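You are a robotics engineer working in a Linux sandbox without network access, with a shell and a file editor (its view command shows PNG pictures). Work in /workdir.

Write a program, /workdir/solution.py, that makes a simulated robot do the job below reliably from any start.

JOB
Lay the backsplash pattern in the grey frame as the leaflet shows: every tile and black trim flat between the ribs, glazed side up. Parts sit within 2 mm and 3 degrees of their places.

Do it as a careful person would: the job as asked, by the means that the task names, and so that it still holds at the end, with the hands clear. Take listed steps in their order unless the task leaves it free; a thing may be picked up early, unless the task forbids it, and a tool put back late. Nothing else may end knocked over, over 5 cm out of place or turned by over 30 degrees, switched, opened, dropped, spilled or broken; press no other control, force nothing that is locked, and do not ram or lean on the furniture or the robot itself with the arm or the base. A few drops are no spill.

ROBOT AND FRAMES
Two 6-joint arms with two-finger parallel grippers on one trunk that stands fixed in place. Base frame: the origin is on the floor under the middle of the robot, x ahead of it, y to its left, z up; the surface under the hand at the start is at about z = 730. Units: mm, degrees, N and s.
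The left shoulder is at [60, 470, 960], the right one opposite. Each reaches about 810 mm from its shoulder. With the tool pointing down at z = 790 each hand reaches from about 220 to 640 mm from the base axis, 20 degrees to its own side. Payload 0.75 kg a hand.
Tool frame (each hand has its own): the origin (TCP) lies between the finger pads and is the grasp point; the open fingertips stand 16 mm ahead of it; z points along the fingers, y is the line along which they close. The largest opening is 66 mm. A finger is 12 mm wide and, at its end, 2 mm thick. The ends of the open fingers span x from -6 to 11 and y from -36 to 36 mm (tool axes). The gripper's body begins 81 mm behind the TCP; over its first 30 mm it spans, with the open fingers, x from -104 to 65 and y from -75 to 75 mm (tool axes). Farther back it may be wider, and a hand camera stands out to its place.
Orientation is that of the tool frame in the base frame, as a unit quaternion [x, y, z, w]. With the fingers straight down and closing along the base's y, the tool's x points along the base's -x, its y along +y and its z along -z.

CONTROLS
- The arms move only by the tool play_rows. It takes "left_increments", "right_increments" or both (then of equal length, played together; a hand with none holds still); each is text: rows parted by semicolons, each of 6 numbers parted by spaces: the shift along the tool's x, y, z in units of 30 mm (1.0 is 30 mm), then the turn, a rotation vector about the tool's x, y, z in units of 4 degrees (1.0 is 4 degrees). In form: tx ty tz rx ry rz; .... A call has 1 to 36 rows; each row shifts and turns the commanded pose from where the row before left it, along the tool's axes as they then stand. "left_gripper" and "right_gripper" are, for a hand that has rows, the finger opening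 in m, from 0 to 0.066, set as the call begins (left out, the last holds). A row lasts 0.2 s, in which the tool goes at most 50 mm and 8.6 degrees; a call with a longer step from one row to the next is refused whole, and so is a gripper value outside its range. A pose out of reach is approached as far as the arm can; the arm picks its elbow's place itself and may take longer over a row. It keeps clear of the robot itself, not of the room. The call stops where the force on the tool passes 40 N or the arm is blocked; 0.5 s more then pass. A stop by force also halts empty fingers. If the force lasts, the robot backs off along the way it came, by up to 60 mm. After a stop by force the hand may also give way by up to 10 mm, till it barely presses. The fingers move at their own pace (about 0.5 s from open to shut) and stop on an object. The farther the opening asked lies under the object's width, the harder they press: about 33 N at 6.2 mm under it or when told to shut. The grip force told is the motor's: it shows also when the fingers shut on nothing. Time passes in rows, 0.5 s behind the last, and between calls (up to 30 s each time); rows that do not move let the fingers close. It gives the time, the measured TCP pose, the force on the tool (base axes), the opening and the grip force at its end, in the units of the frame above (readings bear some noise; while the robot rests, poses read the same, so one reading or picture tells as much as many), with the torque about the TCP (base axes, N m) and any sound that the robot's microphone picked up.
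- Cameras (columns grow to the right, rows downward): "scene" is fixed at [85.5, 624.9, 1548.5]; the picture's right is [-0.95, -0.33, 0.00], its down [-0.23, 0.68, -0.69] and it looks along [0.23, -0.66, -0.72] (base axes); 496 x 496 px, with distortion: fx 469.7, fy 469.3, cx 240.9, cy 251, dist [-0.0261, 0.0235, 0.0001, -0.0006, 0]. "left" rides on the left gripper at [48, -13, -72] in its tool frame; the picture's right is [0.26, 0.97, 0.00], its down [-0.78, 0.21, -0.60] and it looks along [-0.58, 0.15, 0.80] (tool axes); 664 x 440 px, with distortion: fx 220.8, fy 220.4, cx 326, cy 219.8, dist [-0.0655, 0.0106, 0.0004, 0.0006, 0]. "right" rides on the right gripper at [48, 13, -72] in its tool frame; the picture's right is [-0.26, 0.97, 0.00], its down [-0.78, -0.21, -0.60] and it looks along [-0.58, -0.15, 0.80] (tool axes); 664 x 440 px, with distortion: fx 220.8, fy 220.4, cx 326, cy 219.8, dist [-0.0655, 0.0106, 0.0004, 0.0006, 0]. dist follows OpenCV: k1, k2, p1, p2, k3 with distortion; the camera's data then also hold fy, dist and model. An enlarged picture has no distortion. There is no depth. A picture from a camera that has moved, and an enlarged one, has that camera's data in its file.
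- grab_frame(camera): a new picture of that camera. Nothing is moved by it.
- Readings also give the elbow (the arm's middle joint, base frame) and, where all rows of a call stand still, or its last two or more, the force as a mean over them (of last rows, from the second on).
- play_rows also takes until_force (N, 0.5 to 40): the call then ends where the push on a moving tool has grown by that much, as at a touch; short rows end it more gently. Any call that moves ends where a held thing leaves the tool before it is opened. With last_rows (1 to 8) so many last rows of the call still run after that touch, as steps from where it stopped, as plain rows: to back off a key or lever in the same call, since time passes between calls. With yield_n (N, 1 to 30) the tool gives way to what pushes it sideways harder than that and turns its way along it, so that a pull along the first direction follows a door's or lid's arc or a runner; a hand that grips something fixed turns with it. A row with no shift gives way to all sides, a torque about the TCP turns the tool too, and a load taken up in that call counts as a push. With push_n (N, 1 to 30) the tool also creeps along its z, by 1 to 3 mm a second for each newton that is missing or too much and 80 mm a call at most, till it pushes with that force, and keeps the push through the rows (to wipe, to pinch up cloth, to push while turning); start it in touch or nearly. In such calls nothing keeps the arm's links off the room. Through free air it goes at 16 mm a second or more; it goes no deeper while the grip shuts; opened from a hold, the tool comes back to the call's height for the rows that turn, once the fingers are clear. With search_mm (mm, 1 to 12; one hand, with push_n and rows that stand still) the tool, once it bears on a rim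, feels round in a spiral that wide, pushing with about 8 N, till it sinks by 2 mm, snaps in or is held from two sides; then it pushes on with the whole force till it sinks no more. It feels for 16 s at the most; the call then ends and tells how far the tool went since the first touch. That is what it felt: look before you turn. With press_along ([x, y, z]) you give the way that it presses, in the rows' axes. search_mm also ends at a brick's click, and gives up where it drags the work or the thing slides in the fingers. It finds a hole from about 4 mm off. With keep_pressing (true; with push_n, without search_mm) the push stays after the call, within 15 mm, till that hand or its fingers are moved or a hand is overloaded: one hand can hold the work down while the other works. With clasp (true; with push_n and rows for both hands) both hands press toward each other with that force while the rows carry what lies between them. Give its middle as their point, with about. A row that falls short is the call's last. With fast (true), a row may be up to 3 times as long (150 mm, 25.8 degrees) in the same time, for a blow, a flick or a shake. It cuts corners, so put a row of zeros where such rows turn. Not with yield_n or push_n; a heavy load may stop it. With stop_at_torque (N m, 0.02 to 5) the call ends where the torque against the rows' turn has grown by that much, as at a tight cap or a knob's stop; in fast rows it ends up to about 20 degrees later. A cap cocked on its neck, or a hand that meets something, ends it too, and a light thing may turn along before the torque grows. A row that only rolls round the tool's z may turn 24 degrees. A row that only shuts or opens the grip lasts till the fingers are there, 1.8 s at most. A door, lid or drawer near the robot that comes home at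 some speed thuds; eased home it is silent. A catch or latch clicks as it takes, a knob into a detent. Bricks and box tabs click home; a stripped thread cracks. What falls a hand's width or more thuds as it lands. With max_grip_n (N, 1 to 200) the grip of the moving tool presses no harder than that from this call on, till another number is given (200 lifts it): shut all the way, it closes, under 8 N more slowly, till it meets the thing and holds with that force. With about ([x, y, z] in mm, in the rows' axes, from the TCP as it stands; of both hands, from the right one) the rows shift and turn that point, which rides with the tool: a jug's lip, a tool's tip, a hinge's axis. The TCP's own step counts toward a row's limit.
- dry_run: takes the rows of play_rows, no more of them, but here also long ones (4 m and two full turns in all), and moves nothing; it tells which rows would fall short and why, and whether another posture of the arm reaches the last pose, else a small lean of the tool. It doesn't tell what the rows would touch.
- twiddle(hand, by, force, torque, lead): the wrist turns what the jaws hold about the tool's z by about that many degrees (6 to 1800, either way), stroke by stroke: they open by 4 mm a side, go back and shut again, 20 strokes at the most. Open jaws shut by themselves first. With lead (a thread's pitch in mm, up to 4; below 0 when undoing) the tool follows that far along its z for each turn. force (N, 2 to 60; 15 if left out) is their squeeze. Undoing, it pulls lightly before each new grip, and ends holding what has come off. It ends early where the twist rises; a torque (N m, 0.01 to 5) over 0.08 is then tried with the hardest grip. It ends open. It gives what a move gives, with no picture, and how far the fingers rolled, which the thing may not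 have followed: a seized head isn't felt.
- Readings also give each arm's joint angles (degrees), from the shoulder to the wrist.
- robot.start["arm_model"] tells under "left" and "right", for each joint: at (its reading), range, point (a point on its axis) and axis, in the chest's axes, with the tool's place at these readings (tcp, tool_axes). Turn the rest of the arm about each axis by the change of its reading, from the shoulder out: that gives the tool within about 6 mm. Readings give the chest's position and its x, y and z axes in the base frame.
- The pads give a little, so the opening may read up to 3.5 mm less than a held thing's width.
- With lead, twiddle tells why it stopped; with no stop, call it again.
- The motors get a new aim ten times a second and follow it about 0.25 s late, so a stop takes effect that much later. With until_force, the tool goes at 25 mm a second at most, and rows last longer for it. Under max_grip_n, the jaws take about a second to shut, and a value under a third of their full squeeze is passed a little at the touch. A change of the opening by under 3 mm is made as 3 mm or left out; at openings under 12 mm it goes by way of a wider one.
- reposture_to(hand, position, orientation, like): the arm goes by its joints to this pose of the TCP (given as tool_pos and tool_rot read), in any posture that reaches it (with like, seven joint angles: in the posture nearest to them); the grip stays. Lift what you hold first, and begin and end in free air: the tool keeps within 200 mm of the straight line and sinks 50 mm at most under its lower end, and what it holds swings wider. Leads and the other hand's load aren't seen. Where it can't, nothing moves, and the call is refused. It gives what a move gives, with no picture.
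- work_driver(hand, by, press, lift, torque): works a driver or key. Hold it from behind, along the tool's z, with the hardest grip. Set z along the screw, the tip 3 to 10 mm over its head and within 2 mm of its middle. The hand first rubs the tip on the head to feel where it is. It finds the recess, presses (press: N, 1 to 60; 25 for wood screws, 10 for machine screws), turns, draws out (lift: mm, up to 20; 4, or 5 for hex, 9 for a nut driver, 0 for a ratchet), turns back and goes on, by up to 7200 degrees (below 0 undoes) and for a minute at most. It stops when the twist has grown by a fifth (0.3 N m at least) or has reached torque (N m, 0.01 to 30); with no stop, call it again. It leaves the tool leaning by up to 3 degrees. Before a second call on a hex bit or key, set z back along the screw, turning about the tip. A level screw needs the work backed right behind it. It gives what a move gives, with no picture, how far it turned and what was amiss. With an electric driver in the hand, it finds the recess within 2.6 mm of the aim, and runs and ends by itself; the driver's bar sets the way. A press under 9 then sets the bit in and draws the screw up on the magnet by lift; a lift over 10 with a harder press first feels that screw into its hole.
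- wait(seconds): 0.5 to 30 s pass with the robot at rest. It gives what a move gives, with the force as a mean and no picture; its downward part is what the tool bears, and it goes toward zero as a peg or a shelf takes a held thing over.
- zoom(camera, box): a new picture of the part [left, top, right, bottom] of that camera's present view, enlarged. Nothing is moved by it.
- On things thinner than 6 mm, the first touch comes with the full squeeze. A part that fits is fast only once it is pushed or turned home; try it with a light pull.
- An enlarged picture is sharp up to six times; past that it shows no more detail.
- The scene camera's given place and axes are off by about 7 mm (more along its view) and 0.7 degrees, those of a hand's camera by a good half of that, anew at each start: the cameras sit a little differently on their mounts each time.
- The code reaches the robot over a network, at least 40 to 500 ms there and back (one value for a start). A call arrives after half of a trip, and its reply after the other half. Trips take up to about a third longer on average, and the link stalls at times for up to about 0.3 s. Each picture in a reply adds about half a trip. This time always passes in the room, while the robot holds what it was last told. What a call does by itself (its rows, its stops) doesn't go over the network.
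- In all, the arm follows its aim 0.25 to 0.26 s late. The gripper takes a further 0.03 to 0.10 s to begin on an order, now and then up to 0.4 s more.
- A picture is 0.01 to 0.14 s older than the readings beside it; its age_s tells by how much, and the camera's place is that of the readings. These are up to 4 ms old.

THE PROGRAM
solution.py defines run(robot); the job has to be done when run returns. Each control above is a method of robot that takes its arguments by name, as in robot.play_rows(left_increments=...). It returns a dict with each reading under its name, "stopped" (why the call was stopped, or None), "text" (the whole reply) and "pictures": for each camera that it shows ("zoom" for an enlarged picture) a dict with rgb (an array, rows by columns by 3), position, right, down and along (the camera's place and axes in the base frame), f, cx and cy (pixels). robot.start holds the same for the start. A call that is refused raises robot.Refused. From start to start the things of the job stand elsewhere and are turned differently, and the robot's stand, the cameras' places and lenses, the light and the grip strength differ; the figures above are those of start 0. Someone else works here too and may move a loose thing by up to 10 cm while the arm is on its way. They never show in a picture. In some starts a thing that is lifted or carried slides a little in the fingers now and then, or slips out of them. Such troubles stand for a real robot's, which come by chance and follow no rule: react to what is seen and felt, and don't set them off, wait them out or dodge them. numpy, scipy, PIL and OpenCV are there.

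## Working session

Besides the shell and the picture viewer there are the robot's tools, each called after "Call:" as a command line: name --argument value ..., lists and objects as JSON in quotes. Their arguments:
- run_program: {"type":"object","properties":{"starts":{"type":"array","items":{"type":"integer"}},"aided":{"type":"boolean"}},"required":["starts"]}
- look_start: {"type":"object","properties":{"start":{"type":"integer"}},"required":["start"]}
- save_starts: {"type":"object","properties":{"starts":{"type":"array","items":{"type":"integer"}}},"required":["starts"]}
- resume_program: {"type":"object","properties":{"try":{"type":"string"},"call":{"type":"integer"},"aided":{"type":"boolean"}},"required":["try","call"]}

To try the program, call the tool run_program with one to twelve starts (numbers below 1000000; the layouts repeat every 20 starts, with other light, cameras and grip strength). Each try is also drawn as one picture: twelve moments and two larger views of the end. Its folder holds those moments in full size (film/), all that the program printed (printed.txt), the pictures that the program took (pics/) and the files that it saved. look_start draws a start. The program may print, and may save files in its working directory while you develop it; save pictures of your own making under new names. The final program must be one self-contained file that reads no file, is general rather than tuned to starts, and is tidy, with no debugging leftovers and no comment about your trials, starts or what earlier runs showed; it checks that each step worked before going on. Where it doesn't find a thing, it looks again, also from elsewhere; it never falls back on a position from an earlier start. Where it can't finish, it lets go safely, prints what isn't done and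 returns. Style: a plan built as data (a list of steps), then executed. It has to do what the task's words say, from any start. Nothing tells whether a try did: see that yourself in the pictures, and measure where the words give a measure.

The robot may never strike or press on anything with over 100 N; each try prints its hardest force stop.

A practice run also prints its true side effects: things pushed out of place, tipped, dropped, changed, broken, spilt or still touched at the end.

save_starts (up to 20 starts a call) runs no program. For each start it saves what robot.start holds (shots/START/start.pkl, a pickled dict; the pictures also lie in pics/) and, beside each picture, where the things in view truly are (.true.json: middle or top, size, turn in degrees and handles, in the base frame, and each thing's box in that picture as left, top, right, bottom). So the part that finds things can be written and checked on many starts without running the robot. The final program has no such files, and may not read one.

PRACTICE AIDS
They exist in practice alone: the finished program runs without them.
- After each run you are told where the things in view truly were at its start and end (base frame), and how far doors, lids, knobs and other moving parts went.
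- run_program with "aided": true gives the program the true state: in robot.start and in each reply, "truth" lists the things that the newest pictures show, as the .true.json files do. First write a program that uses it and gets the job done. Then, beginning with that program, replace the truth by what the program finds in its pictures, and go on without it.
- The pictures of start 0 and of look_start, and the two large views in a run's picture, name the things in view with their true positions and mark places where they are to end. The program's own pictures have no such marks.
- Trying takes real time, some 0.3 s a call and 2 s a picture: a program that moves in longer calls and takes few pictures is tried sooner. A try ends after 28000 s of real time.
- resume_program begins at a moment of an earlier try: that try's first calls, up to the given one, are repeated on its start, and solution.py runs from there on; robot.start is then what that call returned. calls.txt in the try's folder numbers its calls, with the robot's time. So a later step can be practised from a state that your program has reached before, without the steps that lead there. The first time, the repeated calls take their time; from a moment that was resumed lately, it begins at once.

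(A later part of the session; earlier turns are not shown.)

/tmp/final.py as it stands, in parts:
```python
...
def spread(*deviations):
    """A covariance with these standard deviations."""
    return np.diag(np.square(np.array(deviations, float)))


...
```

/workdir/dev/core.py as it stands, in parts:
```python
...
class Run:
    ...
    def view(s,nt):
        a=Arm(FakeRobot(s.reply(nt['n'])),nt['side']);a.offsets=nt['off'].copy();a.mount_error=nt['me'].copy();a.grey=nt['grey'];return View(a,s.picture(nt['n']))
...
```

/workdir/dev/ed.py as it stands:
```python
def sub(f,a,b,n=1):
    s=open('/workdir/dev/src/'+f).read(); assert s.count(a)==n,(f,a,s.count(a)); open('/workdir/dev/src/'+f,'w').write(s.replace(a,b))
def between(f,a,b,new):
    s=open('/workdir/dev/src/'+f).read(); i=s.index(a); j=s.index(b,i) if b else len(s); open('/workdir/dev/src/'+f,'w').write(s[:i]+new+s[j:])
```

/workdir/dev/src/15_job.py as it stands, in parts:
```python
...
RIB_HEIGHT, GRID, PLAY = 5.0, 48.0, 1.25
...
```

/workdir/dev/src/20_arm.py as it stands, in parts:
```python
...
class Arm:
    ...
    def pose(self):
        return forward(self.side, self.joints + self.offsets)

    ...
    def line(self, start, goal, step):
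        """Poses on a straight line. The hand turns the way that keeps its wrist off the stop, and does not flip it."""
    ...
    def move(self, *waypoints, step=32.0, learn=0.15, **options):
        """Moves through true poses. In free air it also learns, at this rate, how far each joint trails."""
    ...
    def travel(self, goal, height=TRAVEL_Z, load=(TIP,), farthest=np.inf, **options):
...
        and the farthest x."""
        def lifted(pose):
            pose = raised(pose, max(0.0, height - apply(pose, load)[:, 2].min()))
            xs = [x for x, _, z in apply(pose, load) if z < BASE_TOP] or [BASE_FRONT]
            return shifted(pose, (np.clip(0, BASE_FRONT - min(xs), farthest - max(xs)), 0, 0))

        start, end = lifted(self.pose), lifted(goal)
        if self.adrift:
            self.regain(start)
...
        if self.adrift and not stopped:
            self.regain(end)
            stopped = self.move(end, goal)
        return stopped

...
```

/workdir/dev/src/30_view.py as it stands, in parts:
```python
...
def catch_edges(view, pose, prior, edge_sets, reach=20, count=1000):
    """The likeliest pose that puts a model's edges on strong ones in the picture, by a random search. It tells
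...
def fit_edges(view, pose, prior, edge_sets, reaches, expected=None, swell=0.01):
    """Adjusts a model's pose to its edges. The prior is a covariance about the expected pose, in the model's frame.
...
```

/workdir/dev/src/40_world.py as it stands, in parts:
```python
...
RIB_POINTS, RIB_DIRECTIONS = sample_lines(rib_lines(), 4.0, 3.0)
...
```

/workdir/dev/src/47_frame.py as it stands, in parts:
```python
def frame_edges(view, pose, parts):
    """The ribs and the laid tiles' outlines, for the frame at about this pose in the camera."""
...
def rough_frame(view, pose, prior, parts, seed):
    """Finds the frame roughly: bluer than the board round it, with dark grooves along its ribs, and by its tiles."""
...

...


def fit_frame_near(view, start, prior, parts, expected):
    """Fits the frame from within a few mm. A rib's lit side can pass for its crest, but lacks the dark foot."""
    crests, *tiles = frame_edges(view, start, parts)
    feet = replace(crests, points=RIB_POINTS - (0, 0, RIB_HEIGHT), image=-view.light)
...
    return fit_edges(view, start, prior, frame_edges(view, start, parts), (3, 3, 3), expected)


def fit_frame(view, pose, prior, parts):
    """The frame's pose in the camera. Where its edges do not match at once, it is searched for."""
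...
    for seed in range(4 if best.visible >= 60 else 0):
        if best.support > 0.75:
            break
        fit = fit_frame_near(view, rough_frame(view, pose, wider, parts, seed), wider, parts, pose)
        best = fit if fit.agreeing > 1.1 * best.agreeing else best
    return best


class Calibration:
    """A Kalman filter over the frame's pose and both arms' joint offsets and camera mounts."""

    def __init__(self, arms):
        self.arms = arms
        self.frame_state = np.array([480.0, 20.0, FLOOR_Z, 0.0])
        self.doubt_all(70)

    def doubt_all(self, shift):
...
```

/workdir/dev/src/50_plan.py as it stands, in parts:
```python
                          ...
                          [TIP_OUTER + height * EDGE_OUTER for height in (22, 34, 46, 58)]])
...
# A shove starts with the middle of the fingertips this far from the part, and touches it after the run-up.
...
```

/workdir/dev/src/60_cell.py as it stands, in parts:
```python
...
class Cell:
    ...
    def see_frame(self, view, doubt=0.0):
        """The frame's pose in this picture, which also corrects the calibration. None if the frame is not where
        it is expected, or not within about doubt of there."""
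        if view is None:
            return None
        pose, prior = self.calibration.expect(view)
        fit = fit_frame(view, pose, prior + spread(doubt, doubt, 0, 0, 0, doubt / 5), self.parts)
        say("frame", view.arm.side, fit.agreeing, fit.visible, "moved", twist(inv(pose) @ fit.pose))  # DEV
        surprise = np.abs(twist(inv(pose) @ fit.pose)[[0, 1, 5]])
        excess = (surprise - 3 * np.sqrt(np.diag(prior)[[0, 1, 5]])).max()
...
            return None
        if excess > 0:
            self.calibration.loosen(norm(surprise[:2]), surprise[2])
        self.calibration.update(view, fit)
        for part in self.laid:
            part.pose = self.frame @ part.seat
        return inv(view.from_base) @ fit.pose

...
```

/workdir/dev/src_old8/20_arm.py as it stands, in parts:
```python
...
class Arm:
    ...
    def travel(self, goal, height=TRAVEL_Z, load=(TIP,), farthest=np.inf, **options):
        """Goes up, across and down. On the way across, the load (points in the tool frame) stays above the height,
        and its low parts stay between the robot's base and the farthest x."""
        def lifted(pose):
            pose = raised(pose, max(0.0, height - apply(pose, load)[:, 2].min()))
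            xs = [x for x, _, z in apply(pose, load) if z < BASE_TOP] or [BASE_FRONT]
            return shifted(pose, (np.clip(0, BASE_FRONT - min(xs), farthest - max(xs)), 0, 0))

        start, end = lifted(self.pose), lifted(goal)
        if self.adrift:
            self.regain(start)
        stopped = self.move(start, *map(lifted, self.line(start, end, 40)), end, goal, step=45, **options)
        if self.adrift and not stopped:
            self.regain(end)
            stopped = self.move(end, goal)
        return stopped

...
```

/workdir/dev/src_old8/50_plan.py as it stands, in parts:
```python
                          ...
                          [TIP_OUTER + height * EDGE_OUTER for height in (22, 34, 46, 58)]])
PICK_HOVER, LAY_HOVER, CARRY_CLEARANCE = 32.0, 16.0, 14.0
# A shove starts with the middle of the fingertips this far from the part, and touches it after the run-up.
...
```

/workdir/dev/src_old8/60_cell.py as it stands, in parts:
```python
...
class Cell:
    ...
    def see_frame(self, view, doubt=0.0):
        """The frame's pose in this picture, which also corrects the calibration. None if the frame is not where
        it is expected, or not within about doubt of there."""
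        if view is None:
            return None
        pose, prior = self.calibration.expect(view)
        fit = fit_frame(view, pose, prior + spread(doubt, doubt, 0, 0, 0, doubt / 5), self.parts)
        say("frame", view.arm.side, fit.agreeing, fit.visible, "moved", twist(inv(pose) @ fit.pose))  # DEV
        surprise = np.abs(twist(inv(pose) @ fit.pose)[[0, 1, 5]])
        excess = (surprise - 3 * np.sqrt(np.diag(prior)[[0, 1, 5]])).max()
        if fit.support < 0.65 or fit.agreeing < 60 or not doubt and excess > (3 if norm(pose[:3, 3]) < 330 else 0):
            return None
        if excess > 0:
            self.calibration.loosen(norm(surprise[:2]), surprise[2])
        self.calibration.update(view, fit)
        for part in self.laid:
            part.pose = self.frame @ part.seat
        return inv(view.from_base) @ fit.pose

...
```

```bash
cd /workdir/dev; python3 - <<'E'
from ed import *
between('47_frame.py','def fit_frame_near(','class Calibration','''# How far from its expected pose the frame may show, since the joints' play changes with the arm's posture.
POSTURE_DOUBT = spread(4, 4, 3, 0.6, 0.6, 0.7)


def fit_frame_near(view, start, prior, parts, expected):
    """Fits the frame from within a few mm. A rib's lit side can pass for its crest, but lacks the dark foot."""
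    crests, *tiles = frame_edges(view, start, parts)
    feet = replace(crests, points=RIB_POINTS - (0, 0, RIB_HEIGHT), image=-view.light)
    start = catch_edges(view, start, POSTURE_DOUBT, [crests, feet, *tiles])
    return fit_edges(view, start, prior, frame_edges(view, start, parts), (3, 3, 3), expected)


def fit_frame(view, pose, prior, parts):
    """The frame's pose in the camera. Where its edges do not match at once, it is searched for."""
    best, wider = fit_frame_near(view, pose, prior + POSTURE_DOUBT / 10, parts, pose), prior + POSTURE_DOUBT
    for seed in range(4 if best.visible >= 60 else 0):
        if best.support > 0.75:
            break
        fit = fit_frame_near(view, rough_frame(view, pose, wider, parts, seed), wider, parts, pose)
        best = fit if fit.agreeing > 1.1 * best.agreeing else best
    return best


''')
sub('60_cell.py','''        if fit.support < 0.65 or fit.agreeing < 60 or not doubt and excess > (3 if norm(pose[:3, 3]) < 330 else 0):
''','''        tolerated = np.inf if doubt else 0 if norm(pose[:3, 3]) > 330 else 10 if fit.support > 0.8 else 3
        if fit.support < 0.65 or fit.agreeing < 60 or excess > tolerated:
''')
sub('20_arm.py','''        stopped = self.move(start, *map(lifted, self.line(start, end, 40)), end, goal, step=45, **options)
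''','''        across = map(lifted, self.line(start, end, 40))
        stopped = self.move(start, start, start, *across, end, end, goal, step=45, **options)
''')
sub('20_arm.py','''        """Goes up, across and down. On the way across, the load (points in the tool frame) stays above the height,
        and its low parts stay between the robot's base and the farthest x."""''','''        """Goes up, across and down, with a pause at the corners, which the trailing arm would cut. On the way across,
        the load (points in the tool frame) stays above the height, and its low parts stay between the robot's base
        and the farthest x."""''')
sub('50_plan.py','PICK_HOVER, LAY_HOVER, CARRY_CLEARANCE = 32.0, 16.0, 14.0','PICK_HOVER, LAY_HOVER, CARRY_CLEARANCE = 32.0, 19.0, 14.0')
E
grep -n "LAY_HOVER" src/*.py; cd ../runs; for s in 2028 2030 2022; do echo == $s; grep -n "not where it should be" -B7 -A14 037_start$s/dbg.txt | cut -c1-170 | grep -v "grasp miss" | awk '/STEP.*(left|right) trim (put_down|lay)/{c=0} c++<19' | head -46; done
```

```text
src/50_plan.py:14:PICK_HOVER, LAY_HOVER, CARRY_CLEARANCE = 32.0, 19.0, 14.0
src/70_hand.py:136:                self.carry(raised(self.origin, LAY_HOVER))
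src/70_hand.py:144:        self.carry(raised(self.tool_for(pose), LAY_HOVER))
src/70_hand.py:261:        self.move(self.tool_at((*self.step.target.slack, LAY_HOVER + 14)))
src/70_hand.py:276:            return self.tool_at((along, across, LAY_HOVER))
src/70_hand.py:277:        poses = [self.tool_at((along, inward, LAY_HOVER + 18)) for inward in (-40, -25, 0)]
== 2028
449-   frame left 27 27 moved [-0.31  0.73 -0.85  0.08 -0.    0.09]
451-   shoved [-5.04 -0.75 -3.61] [-0.62 -1.76  0.09 -0.14 -0.11 -0.15]
452-   frame left 37 38 moved [-0.56  0.52 -0.46  0.09  0.01 -0.01]
453-   locate long trim [((0.45), 106, 234, 0)] [-2.62 -5.91 -0.05 -0.    0.34 -0.41]
454-   frame left 1 2 moved [-0.   -0.14  0.1  -0.01  0.    0.  ]
455-   locate long trim [((0.08), 16, 234, 0)] [-3.08 -1.5   2.29 -0.    0.43  0.39]
456:far trim: the part is not where it should be
457-   frame left 1419 1440 moved [-0.26 -0.4   0.23  0.12  0.08  0.04]
458-   locate long trim [((1.69), 3, 117, 0)] [ 0.08 -2.18  7.02  0.    1.38  2.63]
459-   locate long trim [((1.25), 2, 117, 0)] [ 2.32 -2.    6.44  0.    0.31  0.59]
460-   locate long trim [((2.0), 27, 134, 0)] [ 0.02 -5.21  4.5  -0.   -0.01 -1.56]
461-   locate long trim [((2.35), 234, 238, 1), ((0.99), 235, 238, -1)] [ 0.64  2.93 -0.97 -0.   -0.01 -0.18]
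462-   frame left 50 53 moved [-0.17  0.69 -0.54  0.09 -0.01  0.01]
463-   locate long trim [((2.76), 161, 165, 1), ((0.62), 138, 224, -1)] [-0.48  0.2  -0.13  0.   -0.01  0.04]
464-   frame left 5 9 moved [-0.01 -0.45  0.26 -0.03  0.01  0.02]
465-   locate long trim [((0.99), 159, 162, 1), ((0.77), 130, 169, -1)] [-0.7   0.08  1.47 -0.05  0.16  0.15]
466-      found black long trim 1 [221.19  43.33 754.9    0.02  -0.02  90.18]
467-   survey missing {} 20
468-   STEP far trim stand_up right 0/0/-25/6.0 call 530 
512-   STEP left trim put_down right 0/0/0/11.0 call 593 
513-   frame right 1317 1350 moved [-0.95 -2.17 -1.43 -0.27  0.2  -0.01]
514-   locate short trim [((1.69), 74, 152, 0)] [ 0.    6.24  0.03  0.   -0.   -0.01]
515:left trim: the part is not where it should be
516-   frame left 1549 1561 moved [ 0.   -1.05 -0.24  0.07  0.14  0.03]
517-   locate short trim [((2.34), 51, 87, 0)] [ 0.11  2.1   5.    0.    2.21 -7.46]
518-   locate short trim [((2.88), 121, 138, 0)] [ 1.22  0.51  0.14 -0.    0.    0.32]
519-   frame right 1202 1266 moved [-0.1  -0.82 -0.11 -0.17 -0.03 -0.06]
520-   locate short trim [((2.96), 142, 148, 0)] [-1.09  0.78  0.5  -0.01  0.01  0.1 ]
521-   frame right 1035 1121 moved [-0.65 -1.21 -2.23 -0.35  0.03 -0.08]
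522-   locate short trim [((2.59), 88, 148, 0)] [-0.02  0.27 -0.18  0.01 -0.17  0.03]
523-      found black short trim 0 [ 395.13 -165.26  762.64   -0.01    0.01    0.81]
524-   survey missing {} 20
525-   STEP left trim put_down right 0/0/0/11.0 call 609 
526-   frame right 119 126 moved [ 0.21  0.49  1.33  0.04 -0.03 -0.  ]
527-   part 117 117 moved [-0.55  0.36  0.05 -0.    0.03 -0.09] 17.0
528-   frame right 76 76 moved [ 0.18  0.63  0.36  0.03 -0.01 -0.03]
529-   part 115 115 moved [-0.48  0.03  0.19 -0.    0.06  0.03] 18.0
--
578-   frame left 900 960 moved [-0.3   0.23  0.34  0.07  0.08 -0.04]
579-   locate short trim [((2.95), 120, 123, 0)] [ 0.7   0.19  0.52 -0.01 -0.2   0.06]
580-   SEAT left trim [0.08 0.57 0.67] [ 0.05 -0.14  0.63 -0.01 -0.02  0.26] [0.64 0.71 0.46 0.17 0.22 0.24] 
581-checkpoint 14 call 690
582-   STEP right trim put_down left 0/0/25/11.0 call 690 
583-   frame left 1019 1020 moved [ 0.45  0.06 -0.29  0.   -0.05  0.01]
584-   locate short trim [((0.42), 64, 151, 0)] [ 0.66 26.54  0.02  0.   -0.   -0.71]
585:right trim: the part is not where it should be
== 2030
618-   frame left 755 807 moved [ 0.36  0.21 -0.1   0.15  0.1  -0.04]
619-   locate short trim [((2.88), 120, 123, 0)] [ 0.57  0.04  0.2  -0.01 -0.17  0.05]
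620-   SEAT left trim [0.15 0.53 0.38] [ 0.13 -0.18  0.35 -0.01 -0.02  0.21] [0.62 0.72 0.45 0.17 0.22 0.24] 
621-checkpoint 14 call 743
622-   STEP right trim lay right 0/0/0/6.5 call 743 (array([1, 1]), 12, 0, (37.800000000000004))
623-   frame right 1167 1191 moved [ 0.24 -0.73 -0.55 -0.16  0.03  0.  ]
624-   locate short trim [((0.0), 0, 152, 0)] [-0. -0.  0. -0.  0.  0.]
625:right trim: the part is not where it should be
626-   frame left 1538 1541 moved [-0.51 -0.72 -0.07 -0.01  0.19 -0.09]
627-   locate short trim [((2.0), 0, 0, 0)] [ 0. -0.  0.  0. -0. -0.]
628-   locate short trim [((3.0), 152, 152, 0)] [-0.06 -0.16 -0.61  0.   -0.01 -0.01]
629-   locate short trim [((2.0), 0, 0, 0)] [ 0. -0.  0.  0. -0. -0.]
630-   locate short trim [((3.0), 152, 152, 0)] [-0.18 -0.26 -0.61  0.   -0.01 -0.1 ]
631-   locate short trim [((2.0), 0, 0, 0)] [-0.  0.  0. -0. -0. -0.]
632-   locate short trim [((2.03), 106, 126, 0)] [-0.    1.2  -0.   -0.    0.04 -1.46]
633-   locate short trim [((2.9), 133, 148, 0)] [ 1.42 -0.46  0.06  0.    0.01 -0.01]
634-   frame right 1168 1224 moved [ 0.61 -0.3  -0.14 -0.09  0.01 -0.02]
635-   locate short trim [((2.7), 134, 148, 0)] [-0.09 -0.    0.54  0.01  0.    0.04]
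636-   frame right 816 930 moved [ 0.94 -1.42  0.55  0.02 -0.04 -0.08]
637-   locate short trim [((2.85), 148, 148, 0)] [-0.82 -0.59  0.39 -0.02 -0.    0.04]
638-      found black short trim 0 [ 398.54 -162.41  762.98   -0.02   -0.01  179.13]
639-   survey missing {} 20
== 2022
520-   frame left 418 418 moved [-0.4   0.28  0.51  0.2   0.16  0.  ]
521-   locate long trim [((2.14), 48, 238, 1), ((0.8), 191, 238, -1)] [ 0.94 -0.19 -0.25 -0.    0.42 -0.21]
522-      found black long trim 1 [307.37 107.51 763.01   0.38  -0.37  90.81]
523-   survey missing {} 20
524-   STEP far trim lay right 22/0/-30/6.5 call 619 (array([1, 1]), 12, 90, (111.64999999999999))
525-   frame right 987 1078 moved [ 0.28  0.52  1.71 -0.11 -0.08 -0.01]
526-   locate long trim [((1.79), 140, 238, 0)] [ 1.42 -1.34 -0.06  0.   -0.    0.07]
527:far trim: the part is not where it should be
528-   frame left 1538 1556 moved [ 0.63  0.03  0.22  0.    0.05 -0.01]
529-   locate long trim [((0.22), 2, 22, 0)] [-0.47  3.12  0.02  0.   -0.    3.7 ]
530-   locate long trim [((1.79), 131, 225, 0)] [ 3.66  0.87 -0.   -0.   -0.   -0.18]
531-   locate long trim [((1.9), 6, 67, 0)] [ 0.22  1.58  0.02  0.    0.   -1.62]
532-   locate long trim [((2.09), 139, 157, 0)] [ 5.17  0.69 -0.    0.   -0.01 -0.34]
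533-   locate long trim [((1.79), 131, 225, 0)] [ 3.56  0.91 -0.   -0.   -0.   -0.23]
534-   locate long trim [((1.9), 6, 67, 0)] [ 0.22  1.58  0.02  0.    0.   -1.62]
535-   locate long trim [((2.09), 139, 157, 0)] [ 5.26  0.72 -0.    0.   -0.01 -0.32]
536-   locate long trim [((1.79), 131, 225, 0)] [ 3.64  0.65 -0.   -0.   -0.   -0.19]
537-   locate long trim [((1.9), 6, 67, 0)] [ 0.22  1.58  0.02  0.    0.   -1.62]
538-   locate long trim [((1.41), 5, 106, 0)] [-0.6   2.18  0.01  0.    0.   -0.51]
1968-   STEP right trim lay left 8/0/0/6.5 call 1805 (array([1, 1]), 12, 0, (66.14999999999999))
1969-   frame left 610 623 moved [ 0.03 -0.41  0.04  0.05  0.02  0.  ]
1970-   locate short trim [((0.2), 0, 136, 0)] [ 0. -0. -0.  0.  0.  0.]
1971:right trim: the part is not where it should be
1972-   frame left 1295 1301 moved [-0.31 -0.19  0.25 -0.06  0.14  0.07]
1973-   locate short trim [((2.58), 26, 26, 0)] [-0.01  1.07  0.01 -0.   -0.    0.35]
1974-   locate short trim [((2.58), 26, 26, 0)] [-0.01  1.07  0.01 -0.   -0.    0.35]
1975-   locate short trim [((2.58), 26, 26, 0)] [-0.01  1.07  0.01 -0.   -0.    0.35]
1976-   locate short trim [((0.78), 51, 65, 1), ((0.43), 30, 70, -1)] [-19.97   3.08  -0.03  -0.     0.    -0.78]
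1977-   locate short trim [((2.04), 69, 76, 0)] [ 7.6   1.33  0.02 -0.    0.    0.25]
1978-   frame right 1065 1116 moved [ 0.12 -0.88  1.2  -0.02 -0.03  0.04]
1979-   locate short trim [((2.96), 142, 148, 0)] [-1.31 -0.58  0.84  0.01 -0.01  0.32]
1980-   frame right 753 828 moved [ 0.01 -1.28  0.25 -0.02 -0.   -0.14]
1981-   locate short trim [((3.0), 148, 148, 0)] [-0.36 -0.97 -0.34 -0.02  0.14  0.04]
1982-      found black short trim 0 [ 441.7  -160.66  762.52    0.21    0.02 -179.74]
1983-   survey missing {} 20
1984-   STEP right trim lay right 0/0/0/6.5 call 1821 (array([1, 1]), 12, 0, (66.14999999999999))
1985-   frame right 119 127 moved [-0.14 -0.28 -0.2   0.04 -0.01  0.02]
```

```bash
cd /workdir/dev; wc -l src/*.py; cat mk.sh; ls /workdir/runs | tail -15
```

```text
    18 src/00_head.py
    72 src/10_geom.py
    62 src/15_job.py
   220 src/20_arm.py
   279 src/30_view.py
    30 src/40_world.py
   249 src/45_parts.py
   113 src/47_frame.py
   410 src/50_plan.py
   231 src/60_cell.py
   300 src/70_hand.py
    65 src/80_run.py
  2049 total
#!/bin/sh
# dev build: sources + harness + experiment
cd /workdir/dev; cat src/[0-9]*.py dbg.py "$@" > ../solution.py; python3 -c "import ast;ast.parse(open('../solution.py').read())"
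036_start2005
036_start2009
036_start2010
036_start2012
036_start2013
037_start2020
037_start2022
037_start2024
037_start2026
037_start2027
037_start2028
037_start2030
037_start2031
037_start2034
037_start2037
```

```bash
cd /workdir/dev; cat src/00_head.py src/10_geom.py src/15_job.py src/20_arm.py
```

```text
"""Lays the leaflet's backsplash pattern in the grey frame, with two arms and their hand cameras.

Units are mm and degrees. Poses are 4 x 4 matrices, in the base frame unless their name says otherwise.
"""
import itertools
from collections import Counter
from contextlib import suppress
from copy import copy
from dataclasses import dataclass, replace
from functools import cached_property

import cv2
import numpy as np
from numpy.linalg import inv, norm
from scipy.linalg import block_diag
from scipy.ndimage import gaussian_filter1d
from scipy.spatial.transform import Rotation


# ---------------------------------------------------------------- geometry

def motion(x=0.0, y=0.0, z=0.0, rx=0.0, ry=0.0, rz=0.0):
    """The pose with this shift and this rotation vector."""
    pose = np.eye(4)
    pose[:3, :3] = cv2.Rodrigues(np.radians([rx, ry, rz]))[0]
    pose[:3, 3] = x, y, z
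    return pose


def twist(pose):
    """The shift and the rotation vector of a pose."""
    return np.r_[pose[:3, 3], Rotation.from_matrix(pose[:3, :3]).as_rotvec(degrees=True)]


def apply(pose, points):
    return np.asarray(points, float) @ pose[:3, :3].T + pose[:3, 3]


def shifted(pose, shift):
    result = pose.copy()
    result[:3, 3] += shift
    return result


def raised(pose, height):
    return shifted(pose, (0, 0, height))


def wrap(angle, period=360):
    return (angle + period / 2) % period - period / 2


def heading(pose):
    return np.degrees(np.arctan2(pose[1, 0], pose[0, 0]))


def tilt(pose):
    return np.degrees(np.arccos(min(1.0, abs(pose[2, 2]))))


def first(items):
    return items[0]


def spread(*deviations):
    """A covariance with these standard deviations."""
    return np.diag(np.square(np.array(deviations, float)))


def box_corners(xs, ys, zs):
    return np.array(list(itertools.product(xs, ys, zs)), float)


def sample_lines(lines, step, margin, fewest=2):
    """Evenly spaced points on line segments, and the segments' directions there."""
    points, directions = [], []
    for start, end in np.array(lines, float):
        length = norm(end - start)
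        along = (end - start) / length
        for distance in np.linspace(margin, length - margin, max(fewest, int((length - 2 * margin) / step) + 1)):
            points.append(start + along * distance)
            directions.append(along)
    return np.array(points), np.array(directions)


def rectangle(length, width, z=0.0):
    """The sides of a centred rectangle, anticlockwise from above."""
    corners = [(sx * length / 2, sy * width / 2, z) for sx, sy in ((1, -1), (1, 1), (-1, 1), (-1, -1))]
    return list(zip(corners, corners[1:] + corners[:1]))


# ---------------------------------------------------------------- the job

BOARD_Z, FLOOR_Z = 742.0, 754.0
# How far the board reaches from the frame's middle: toward the robot, away from it, and to either side.
BOARD_BEHIND, BOARD_AHEAD, BOARD_ASIDE = 260.0, 135.0, 520.0
RIB_HEIGHT, GRID, PLAY = 5.0, 48.0, 1.25
FRAME_SIZE, OUTER_RIBS = (242.0, 338.0), (226.0, 322.0)
SIZES = {"square": (45.0, 45.0, 12.0), "long": (93.0, 45.0, 12.0),
         "short trim": (189.0, 14.0, 20.0), "long trim": (319.0, 14.0, 20.0)}
# For each glaze, and the bare clay under it: the mix of red, green, blue, colourfulness and saturation in which it
# stands out, and the limits that tell it from the others. These are logarithms, against the frame's grey: red over
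# blue, green over both, and lightness.
GLAZES = {"blue": ((-0.8, -0.2, 1.0, 0.0, 0), ((-9, -0.38), (-0.3, 0.12), (-9, 9))),
          "green": ((-0.8, 1.0, -0.2, 0.0, 0), ((-0.6, 0.25), (0.16, 9), (-9, 9))),
          "yellow": ((0.4, 0.6, -1.0, 0.0, 0), ((0.5, 9), (0.16, 9), (-9, 9))),
          "white": ((0.1, 0.2, 0.2, -0.5, 0), ((-0.3, 0.19), (-0.12, 0.12), (0.12, 9))),
          "shaded white": ((0.1, 0.2, 0.2, -0.5, 0), ((-0.3, 0.19), (-0.12, 0.12), (-0.16, 9))),
          "black": ((-0.15, -0.15, -0.1, 0.0, -200), ((-0.4, 0.2), (-0.15, 0.13), (-9, -0.5))),
          "clay": ((2.0, -2.8, 0.7, 0.0, 0), ((0.46, 9), (-0.4, 0.008), (-1.2, 9)))}


@dataclass(frozen=True)
class Place:
    """Where a part belongs: its middle and heading in the frame (x away from the robot, y to its left)."""
    name: str
    colour: str
    shape: str
    x: float
    y: float
    yaw: float = 0.0

    @property
    def kind(self):
        return self.colour, self.shape

    @property
    def pose(self):
        return motion(self.x, self.y, SIZES[self.shape][2], rz=self.yaw)


def tile_place(colour, rows, columns):
    """Rows count from the frame's far side, columns from its left."""
    shape = "square" if len(rows) == len(columns) else "long"
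    return Place(f"{colour} {shape} tile at row {rows[0] + 1}, column {columns[0] + 1}", colour, shape,
                 (1.5 - np.mean(rows)) * GRID, (2.5 - np.mean(columns)) * GRID, 90.0 * (len(columns) - 1))


# The leaflet's steps. Within a step the order leaves every tile one free side for a finger.
LEAFLET = [
    [tile_place(colour, (0,), (column,))
     for column, colour in enumerate(("blue", "white", "blue", "blue", "white", "blue"))],
    [tile_place("green", (1, 2), (2,)), tile_place("white", (1,), (0, 1)), tile_place("yellow", (2,), (1,)),
     tile_place("green", (2, 3), (0,)), tile_place("white", (3,), (1, 2))],
    [tile_place("white", (1,), (3, 4)), tile_place("green", (2, 3), (3,)), tile_place("yellow", (2,), (4,)),
     tile_place("green", (1, 2), (5,)), tile_place("white", (3,), (4, 5))],
    [Place("far trim", "black", "long trim", 104.5, 0.0, 90.0),
     Place("left trim", "black", "short trim", 0.0, 152.5), Place("right trim", "black", "short trim", 0.0, -152.5),
     Place("near trim", "black", "long trim", -104.5, 0.0, 90.0)],
]

PLACES = list(itertools.chain(*LEAFLET))

# ---------------------------------------------------------------- the arms

SIDES = {"left": 1, "right": -1}
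ELBOW_OFFSET, UPPER_ARM, FOREARM, HAND = 59.55, 300.0, 300.0, 199.7
DOWN = np.diag([-1.0, 1.0, -1.0, 1.0])
FULL_OPENING = 66.0
# The middle between the fingertips, in the tool frame, and the height at which it crosses the board when empty.
TIP, TRAVEL_Z = np.array([2.9, 0.0, 17.3]), 815.0
# The robot keeps its hands in front of its chest, and their low parts in front of its base.
CHEST_FRONT, BASE_FRONT, BASE_TOP = 125.0, 183.0, 840.0
# How far the command leads each joint (friction and sag), turning backward and forward.
JOINT_LEAD = np.array([[-0.1, -2.1, -0.65, -0.12, -0.25, -0.05], [0.1, -0.4, -0.05, 0.0, 0.1, 0.2]])


def shoulder(side):
    return np.array([60.0, 470.0 * SIDES[side], 960.0])


def forward(side, joints):
    """The tool's pose at these joint angles."""
    waist, lift, elbow, roll, bend, spin = joints
    return (motion(*shoulder(side), rz=waist) @ motion(ry=lift) @ motion(ELBOW_OFFSET, 0, UPPER_ARM, ry=elbow)
            @ motion(z=FOREARM, rz=roll) @ motion(ry=bend) @ motion(rz=spin) @ motion(z=HAND))


def inverse(side, pose):
    """The joint angles for a tool pose; out of reach they give a stretched arm."""
    wrist = pose[:3, 3] - HAND * pose[:3, 2] - shoulder(side)
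    upper, crank = np.hypot(ELBOW_OFFSET, UPPER_ARM), np.arctan2(ELBOW_OFFSET, UPPER_ARM)
    fold = np.arccos(np.clip((wrist @ wrist - upper ** 2 - FOREARM ** 2) / (2 * upper * FOREARM), -1, 1))
    lift = (np.arctan2(norm(wrist[:2]), wrist[2]) - crank
            - np.arctan2(FOREARM * np.sin(fold), upper + FOREARM * np.cos(fold)))
    waist, lift, elbow = np.degrees([np.arctan2(wrist[1], wrist[0]), lift, crank + fold])
    rest = (motion(rz=waist) @ motion(ry=lift + elbow))[:3, :3].T @ pose[:3, :3]
    return np.r_[waist, lift, elbow, np.degrees([np.arctan2(rest[1, 2], rest[0, 2]), np.arccos(min(1.0, rest[2, 2])),
                                                 np.arctan2(rest[2, 1], -rest[2, 0])])]


def wrist_room(joints):
    """How many degrees the wrist is bent beyond the straight line where it would flip over."""
    roll, bend = np.radians(joints[3]), joints[4]
    return bend * (np.cos(roll) + 0.7 * abs(np.sin(roll))) - 12


def within_limits(joints, margin):
    _, lift, elbow, _, bend, spin = joints
    return (lift < 68 - margin and 30 + 2 * margin < elbow < 165 and bend < 122 - margin and abs(spin) < 165
            and wrist_room(joints) > 0)


def tool_pose(position, yaw=0.0, lean=0.0):
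    """The tool pointing down, turned by yaw, with the wrist leaning toward the camera's side."""
    return motion(*position, rz=yaw) @ DOWN @ motion(ry=-lean)


def parking(side):
    return tool_pose((340, 440 * SIDES[side], 930))


def reading(reply, side):
    pose = motion(*reply[side + "_tool_pos"])
    pose[:3, :3] = Rotation.from_quat(reply[side + "_tool_rot"]).as_matrix()
    return pose


class Arm:
    """One arm. It takes true poses and allows for the joints' offsets, sag and friction."""

    def __init__(self, robot, side):
        self.robot, self.side = robot, side
        self.offsets = np.zeros(6)
        self.mount_error = np.zeros(6)
        self.grey = None
        self.leads = JOINT_LEAD.copy()
        self.turning = np.zeros(6, int)
        self.command, self.adrift = reading(robot.start, side), True
        self.read(robot.start)

    def read(self, reply):
        self.joints = inverse(self.side, reading(reply, self.side))
        self.opening = reply[self.side + "_opening"]

    @property
    def pose(self):
        return forward(self.side, self.joints + self.offsets)

    @property
    def lead(self):
        return inverse(self.side, self.command) - self.joints

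    def joints_for(self, pose):
        return inverse(self.side, pose) - self.offsets

    def reaches(self, pose, margin=0.0):
        return within_limits(self.joints_for(pose), margin)

    def line(self, start, goal, step):
        """Poses on a straight line. The hand turns the way that keeps its wrist off the stop, and does not flip it."""
        def chart(pose):
            axis = np.cross(pose[:3, 2], (0, 0, 1))
            lean = axis / max(norm(axis), 1e-9) * tilt(pose)
            yaw, bearing = heading(motion(0, 0, 0, *-lean) @ pose @ DOWN), inverse(self.side, pose)[0]
            return np.r_[pose[:3, 3], bearing + wrap(yaw - bearing), apply(motion(rz=-yaw), lean)[:2]]

        begin, end = chart(start), chart(goal)
        count = int(max(norm((end - begin)[:3]) / step, norm((end - begin)[3:]) / 6.5)) + 1
        poses = [motion(*point[:3], rz=point[3]) @ motion(rx=point[4], ry=point[5]) @ DOWN
                 for point in np.linspace(begin, end, count + 1)[1:]]
        for pose in poses[:-1]:
            upright = -min(0.0, wrist_room(self.joints_for(pose)))
            sideways = motion(rz=inverse(self.side, pose)[0])[:3, 1]
            pose[:3, :3] = motion(0, 0, 0, *sideways * upright)[:3, :3] @ pose[:3, :3]
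            pose[2, 3] += 0.7 * upright
        return poses

    def play(self, commands, opening=None, **options):
        """Sends the command through these poses (as the motors read them); returns why it stopped, if it did.
        After a stop or a row out of reach the robot sets the command anew, and it is no longer known exactly."""
        rows = []
        for command in commands:
            whole = twist(inv(self.command) @ command)
            count = int(max(norm(whole[:3]) / 48, norm(whole[3:]) / 8.4)) + 1
            for left in range(count, 0, -1):
                step = twist(inv(self.command) @ command) / left
                self.command = self.command @ motion(*step)
                rows.append(" ".join(f"{value:.5f}" for value in step / (30, 30, 30, 4, 4, 4)))
        if opening is not None:
            options[self.side + "_gripper"] = float(np.clip(opening, 0, FULL_OPENING)) / 1000
        for done in range(0, len(rows), 36):
            options[self.side + "_increments"] = ";".join(rows[done:done + 36])
            reply = self.robot.play_rows(**options)
            self.read(reply)
            if reply["stopped"] or "out of reach" in reply["text"]:
                self.command, self.adrift = reading(reply, self.side), True
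                return reply["stopped"]
        return None

    def move(self, *waypoints, step=32.0, learn=0.15, **options):
        """Moves through true poses. In free air it also learns, at this rate, how far each joint trails."""
        start, joints, lead, commands = self.pose, self.joints, self.lead, []
        for goal in waypoints:
            for pose in self.line(start, goal, step):
                change = self.joints_for(pose) - joints
                moving = np.abs(change) > 0.03
                self.turning = np.where(moving, change > 0, self.turning)
                lead = np.where(moving, self.leads[self.turning, range(6)], lead)
                joints = np.where(moving, joints + change, joints)
                commands.append(forward(self.side, joints + lead))
            start = goal
        driven = np.abs(joints - self.joints) > 0.25
        stopped = self.play(commands, **options)
        if learn and not self.adrift:
            lesson = driven * np.clip(self.lead - self.leads[self.turning, range(6)], -0.8, 0.8)
            self.leads += 0.15 * lesson
            self.leads[self.turning, range(6)] += learn * lesson
        return stopped

    def travel(self, goal, height=TRAVEL_Z, load=(TIP,), farthest=np.inf, **options):
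        """Goes up, across and down, with a pause at the corners, which the trailing arm would cut. On the way across,
        the load (points in the tool frame) stays above the height, and its low parts stay between the robot's base
        and the farthest x."""
        def lifted(pose):
            pose = raised(pose, max(0.0, height - apply(pose, load)[:, 2].min()))
            xs = [x for x, _, z in apply(pose, load) if z < BASE_TOP] or [BASE_FRONT]
            return shifted(pose, (np.clip(0, BASE_FRONT - min(xs), farthest - max(xs)), 0, 0))

        start, end = lifted(self.pose), lifted(goal)
        if self.adrift:
            self.regain(start)
        across = map(lifted, self.line(start, end, 40))
        stopped = self.move(start, start, start, *across, end, end, goal, step=45, **options)
        if self.adrift and not stopped:
            self.regain(end)
            stopped = self.move(end, goal)
        return stopped

    def regain(self, pose):
        """Makes the command known again, in the free air above this pose."""
        self.move(raised(pose, 25))
        with suppress(self.robot.Refused):
            self.reposture(raised(pose, 25))

    def settle(self, goal, tolerance, tries=6):
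        """Comes down on the goal until the fingertips are within the tolerance (level, vertical, angle) of it."""
        aim = goal
        for attempt in range(tries):
            if attempt:
                self.move(raised(aim, 8), step=6, learn=0.3)
            if self.move(aim, step=6, learn=0.35) or self.adrift or self.is_at(goal, tolerance):
                return
            aim = raised(aim, np.clip(0.3 * (apply(goal, TIP) - apply(self.pose, TIP))[2], -0.6, 1.0))

    def is_at(self, goal, tolerance):
        miss = apply(goal, TIP) - apply(self.pose, TIP)
        angle = norm(twist(inv(self.pose) @ goal)[3:])
        return bool(np.all(np.array([norm(miss[:2]), abs(miss[2]), angle]) <= tolerance))

    def reposture(self, goal):
        """Goes to a pose by the joints, after which the command is known exactly."""
        joints = self.joints_for(goal) + self.leads.mean(0)
        command = forward(self.side, joints)
        self.read(self.robot.reposture_to(
            hand=self.side, position=command[:3, 3].tolist(),
            orientation=Rotation.from_matrix(command[:3, :3]).as_quat().tolist(),
            like=np.insert(joints * ((-1, 1, 1, -1, 1, -1) if self.side == "left" else 1), 2, 0).tolist()))
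        self.command, self.adrift = command, False

    def grip(self, opening):
        self.play([self.command], opening)

    def back_off(self):
        """Lets go of what the other hand holds too."""
        self.grip(44)
        self.move(self.pose @ motion(z=-60), step=12, learn=0)

    def relax(self):
        """Stops pressing on whatever the hand touches."""
        self.play([forward(self.side, self.joints + self.leads.mean(0))])
```

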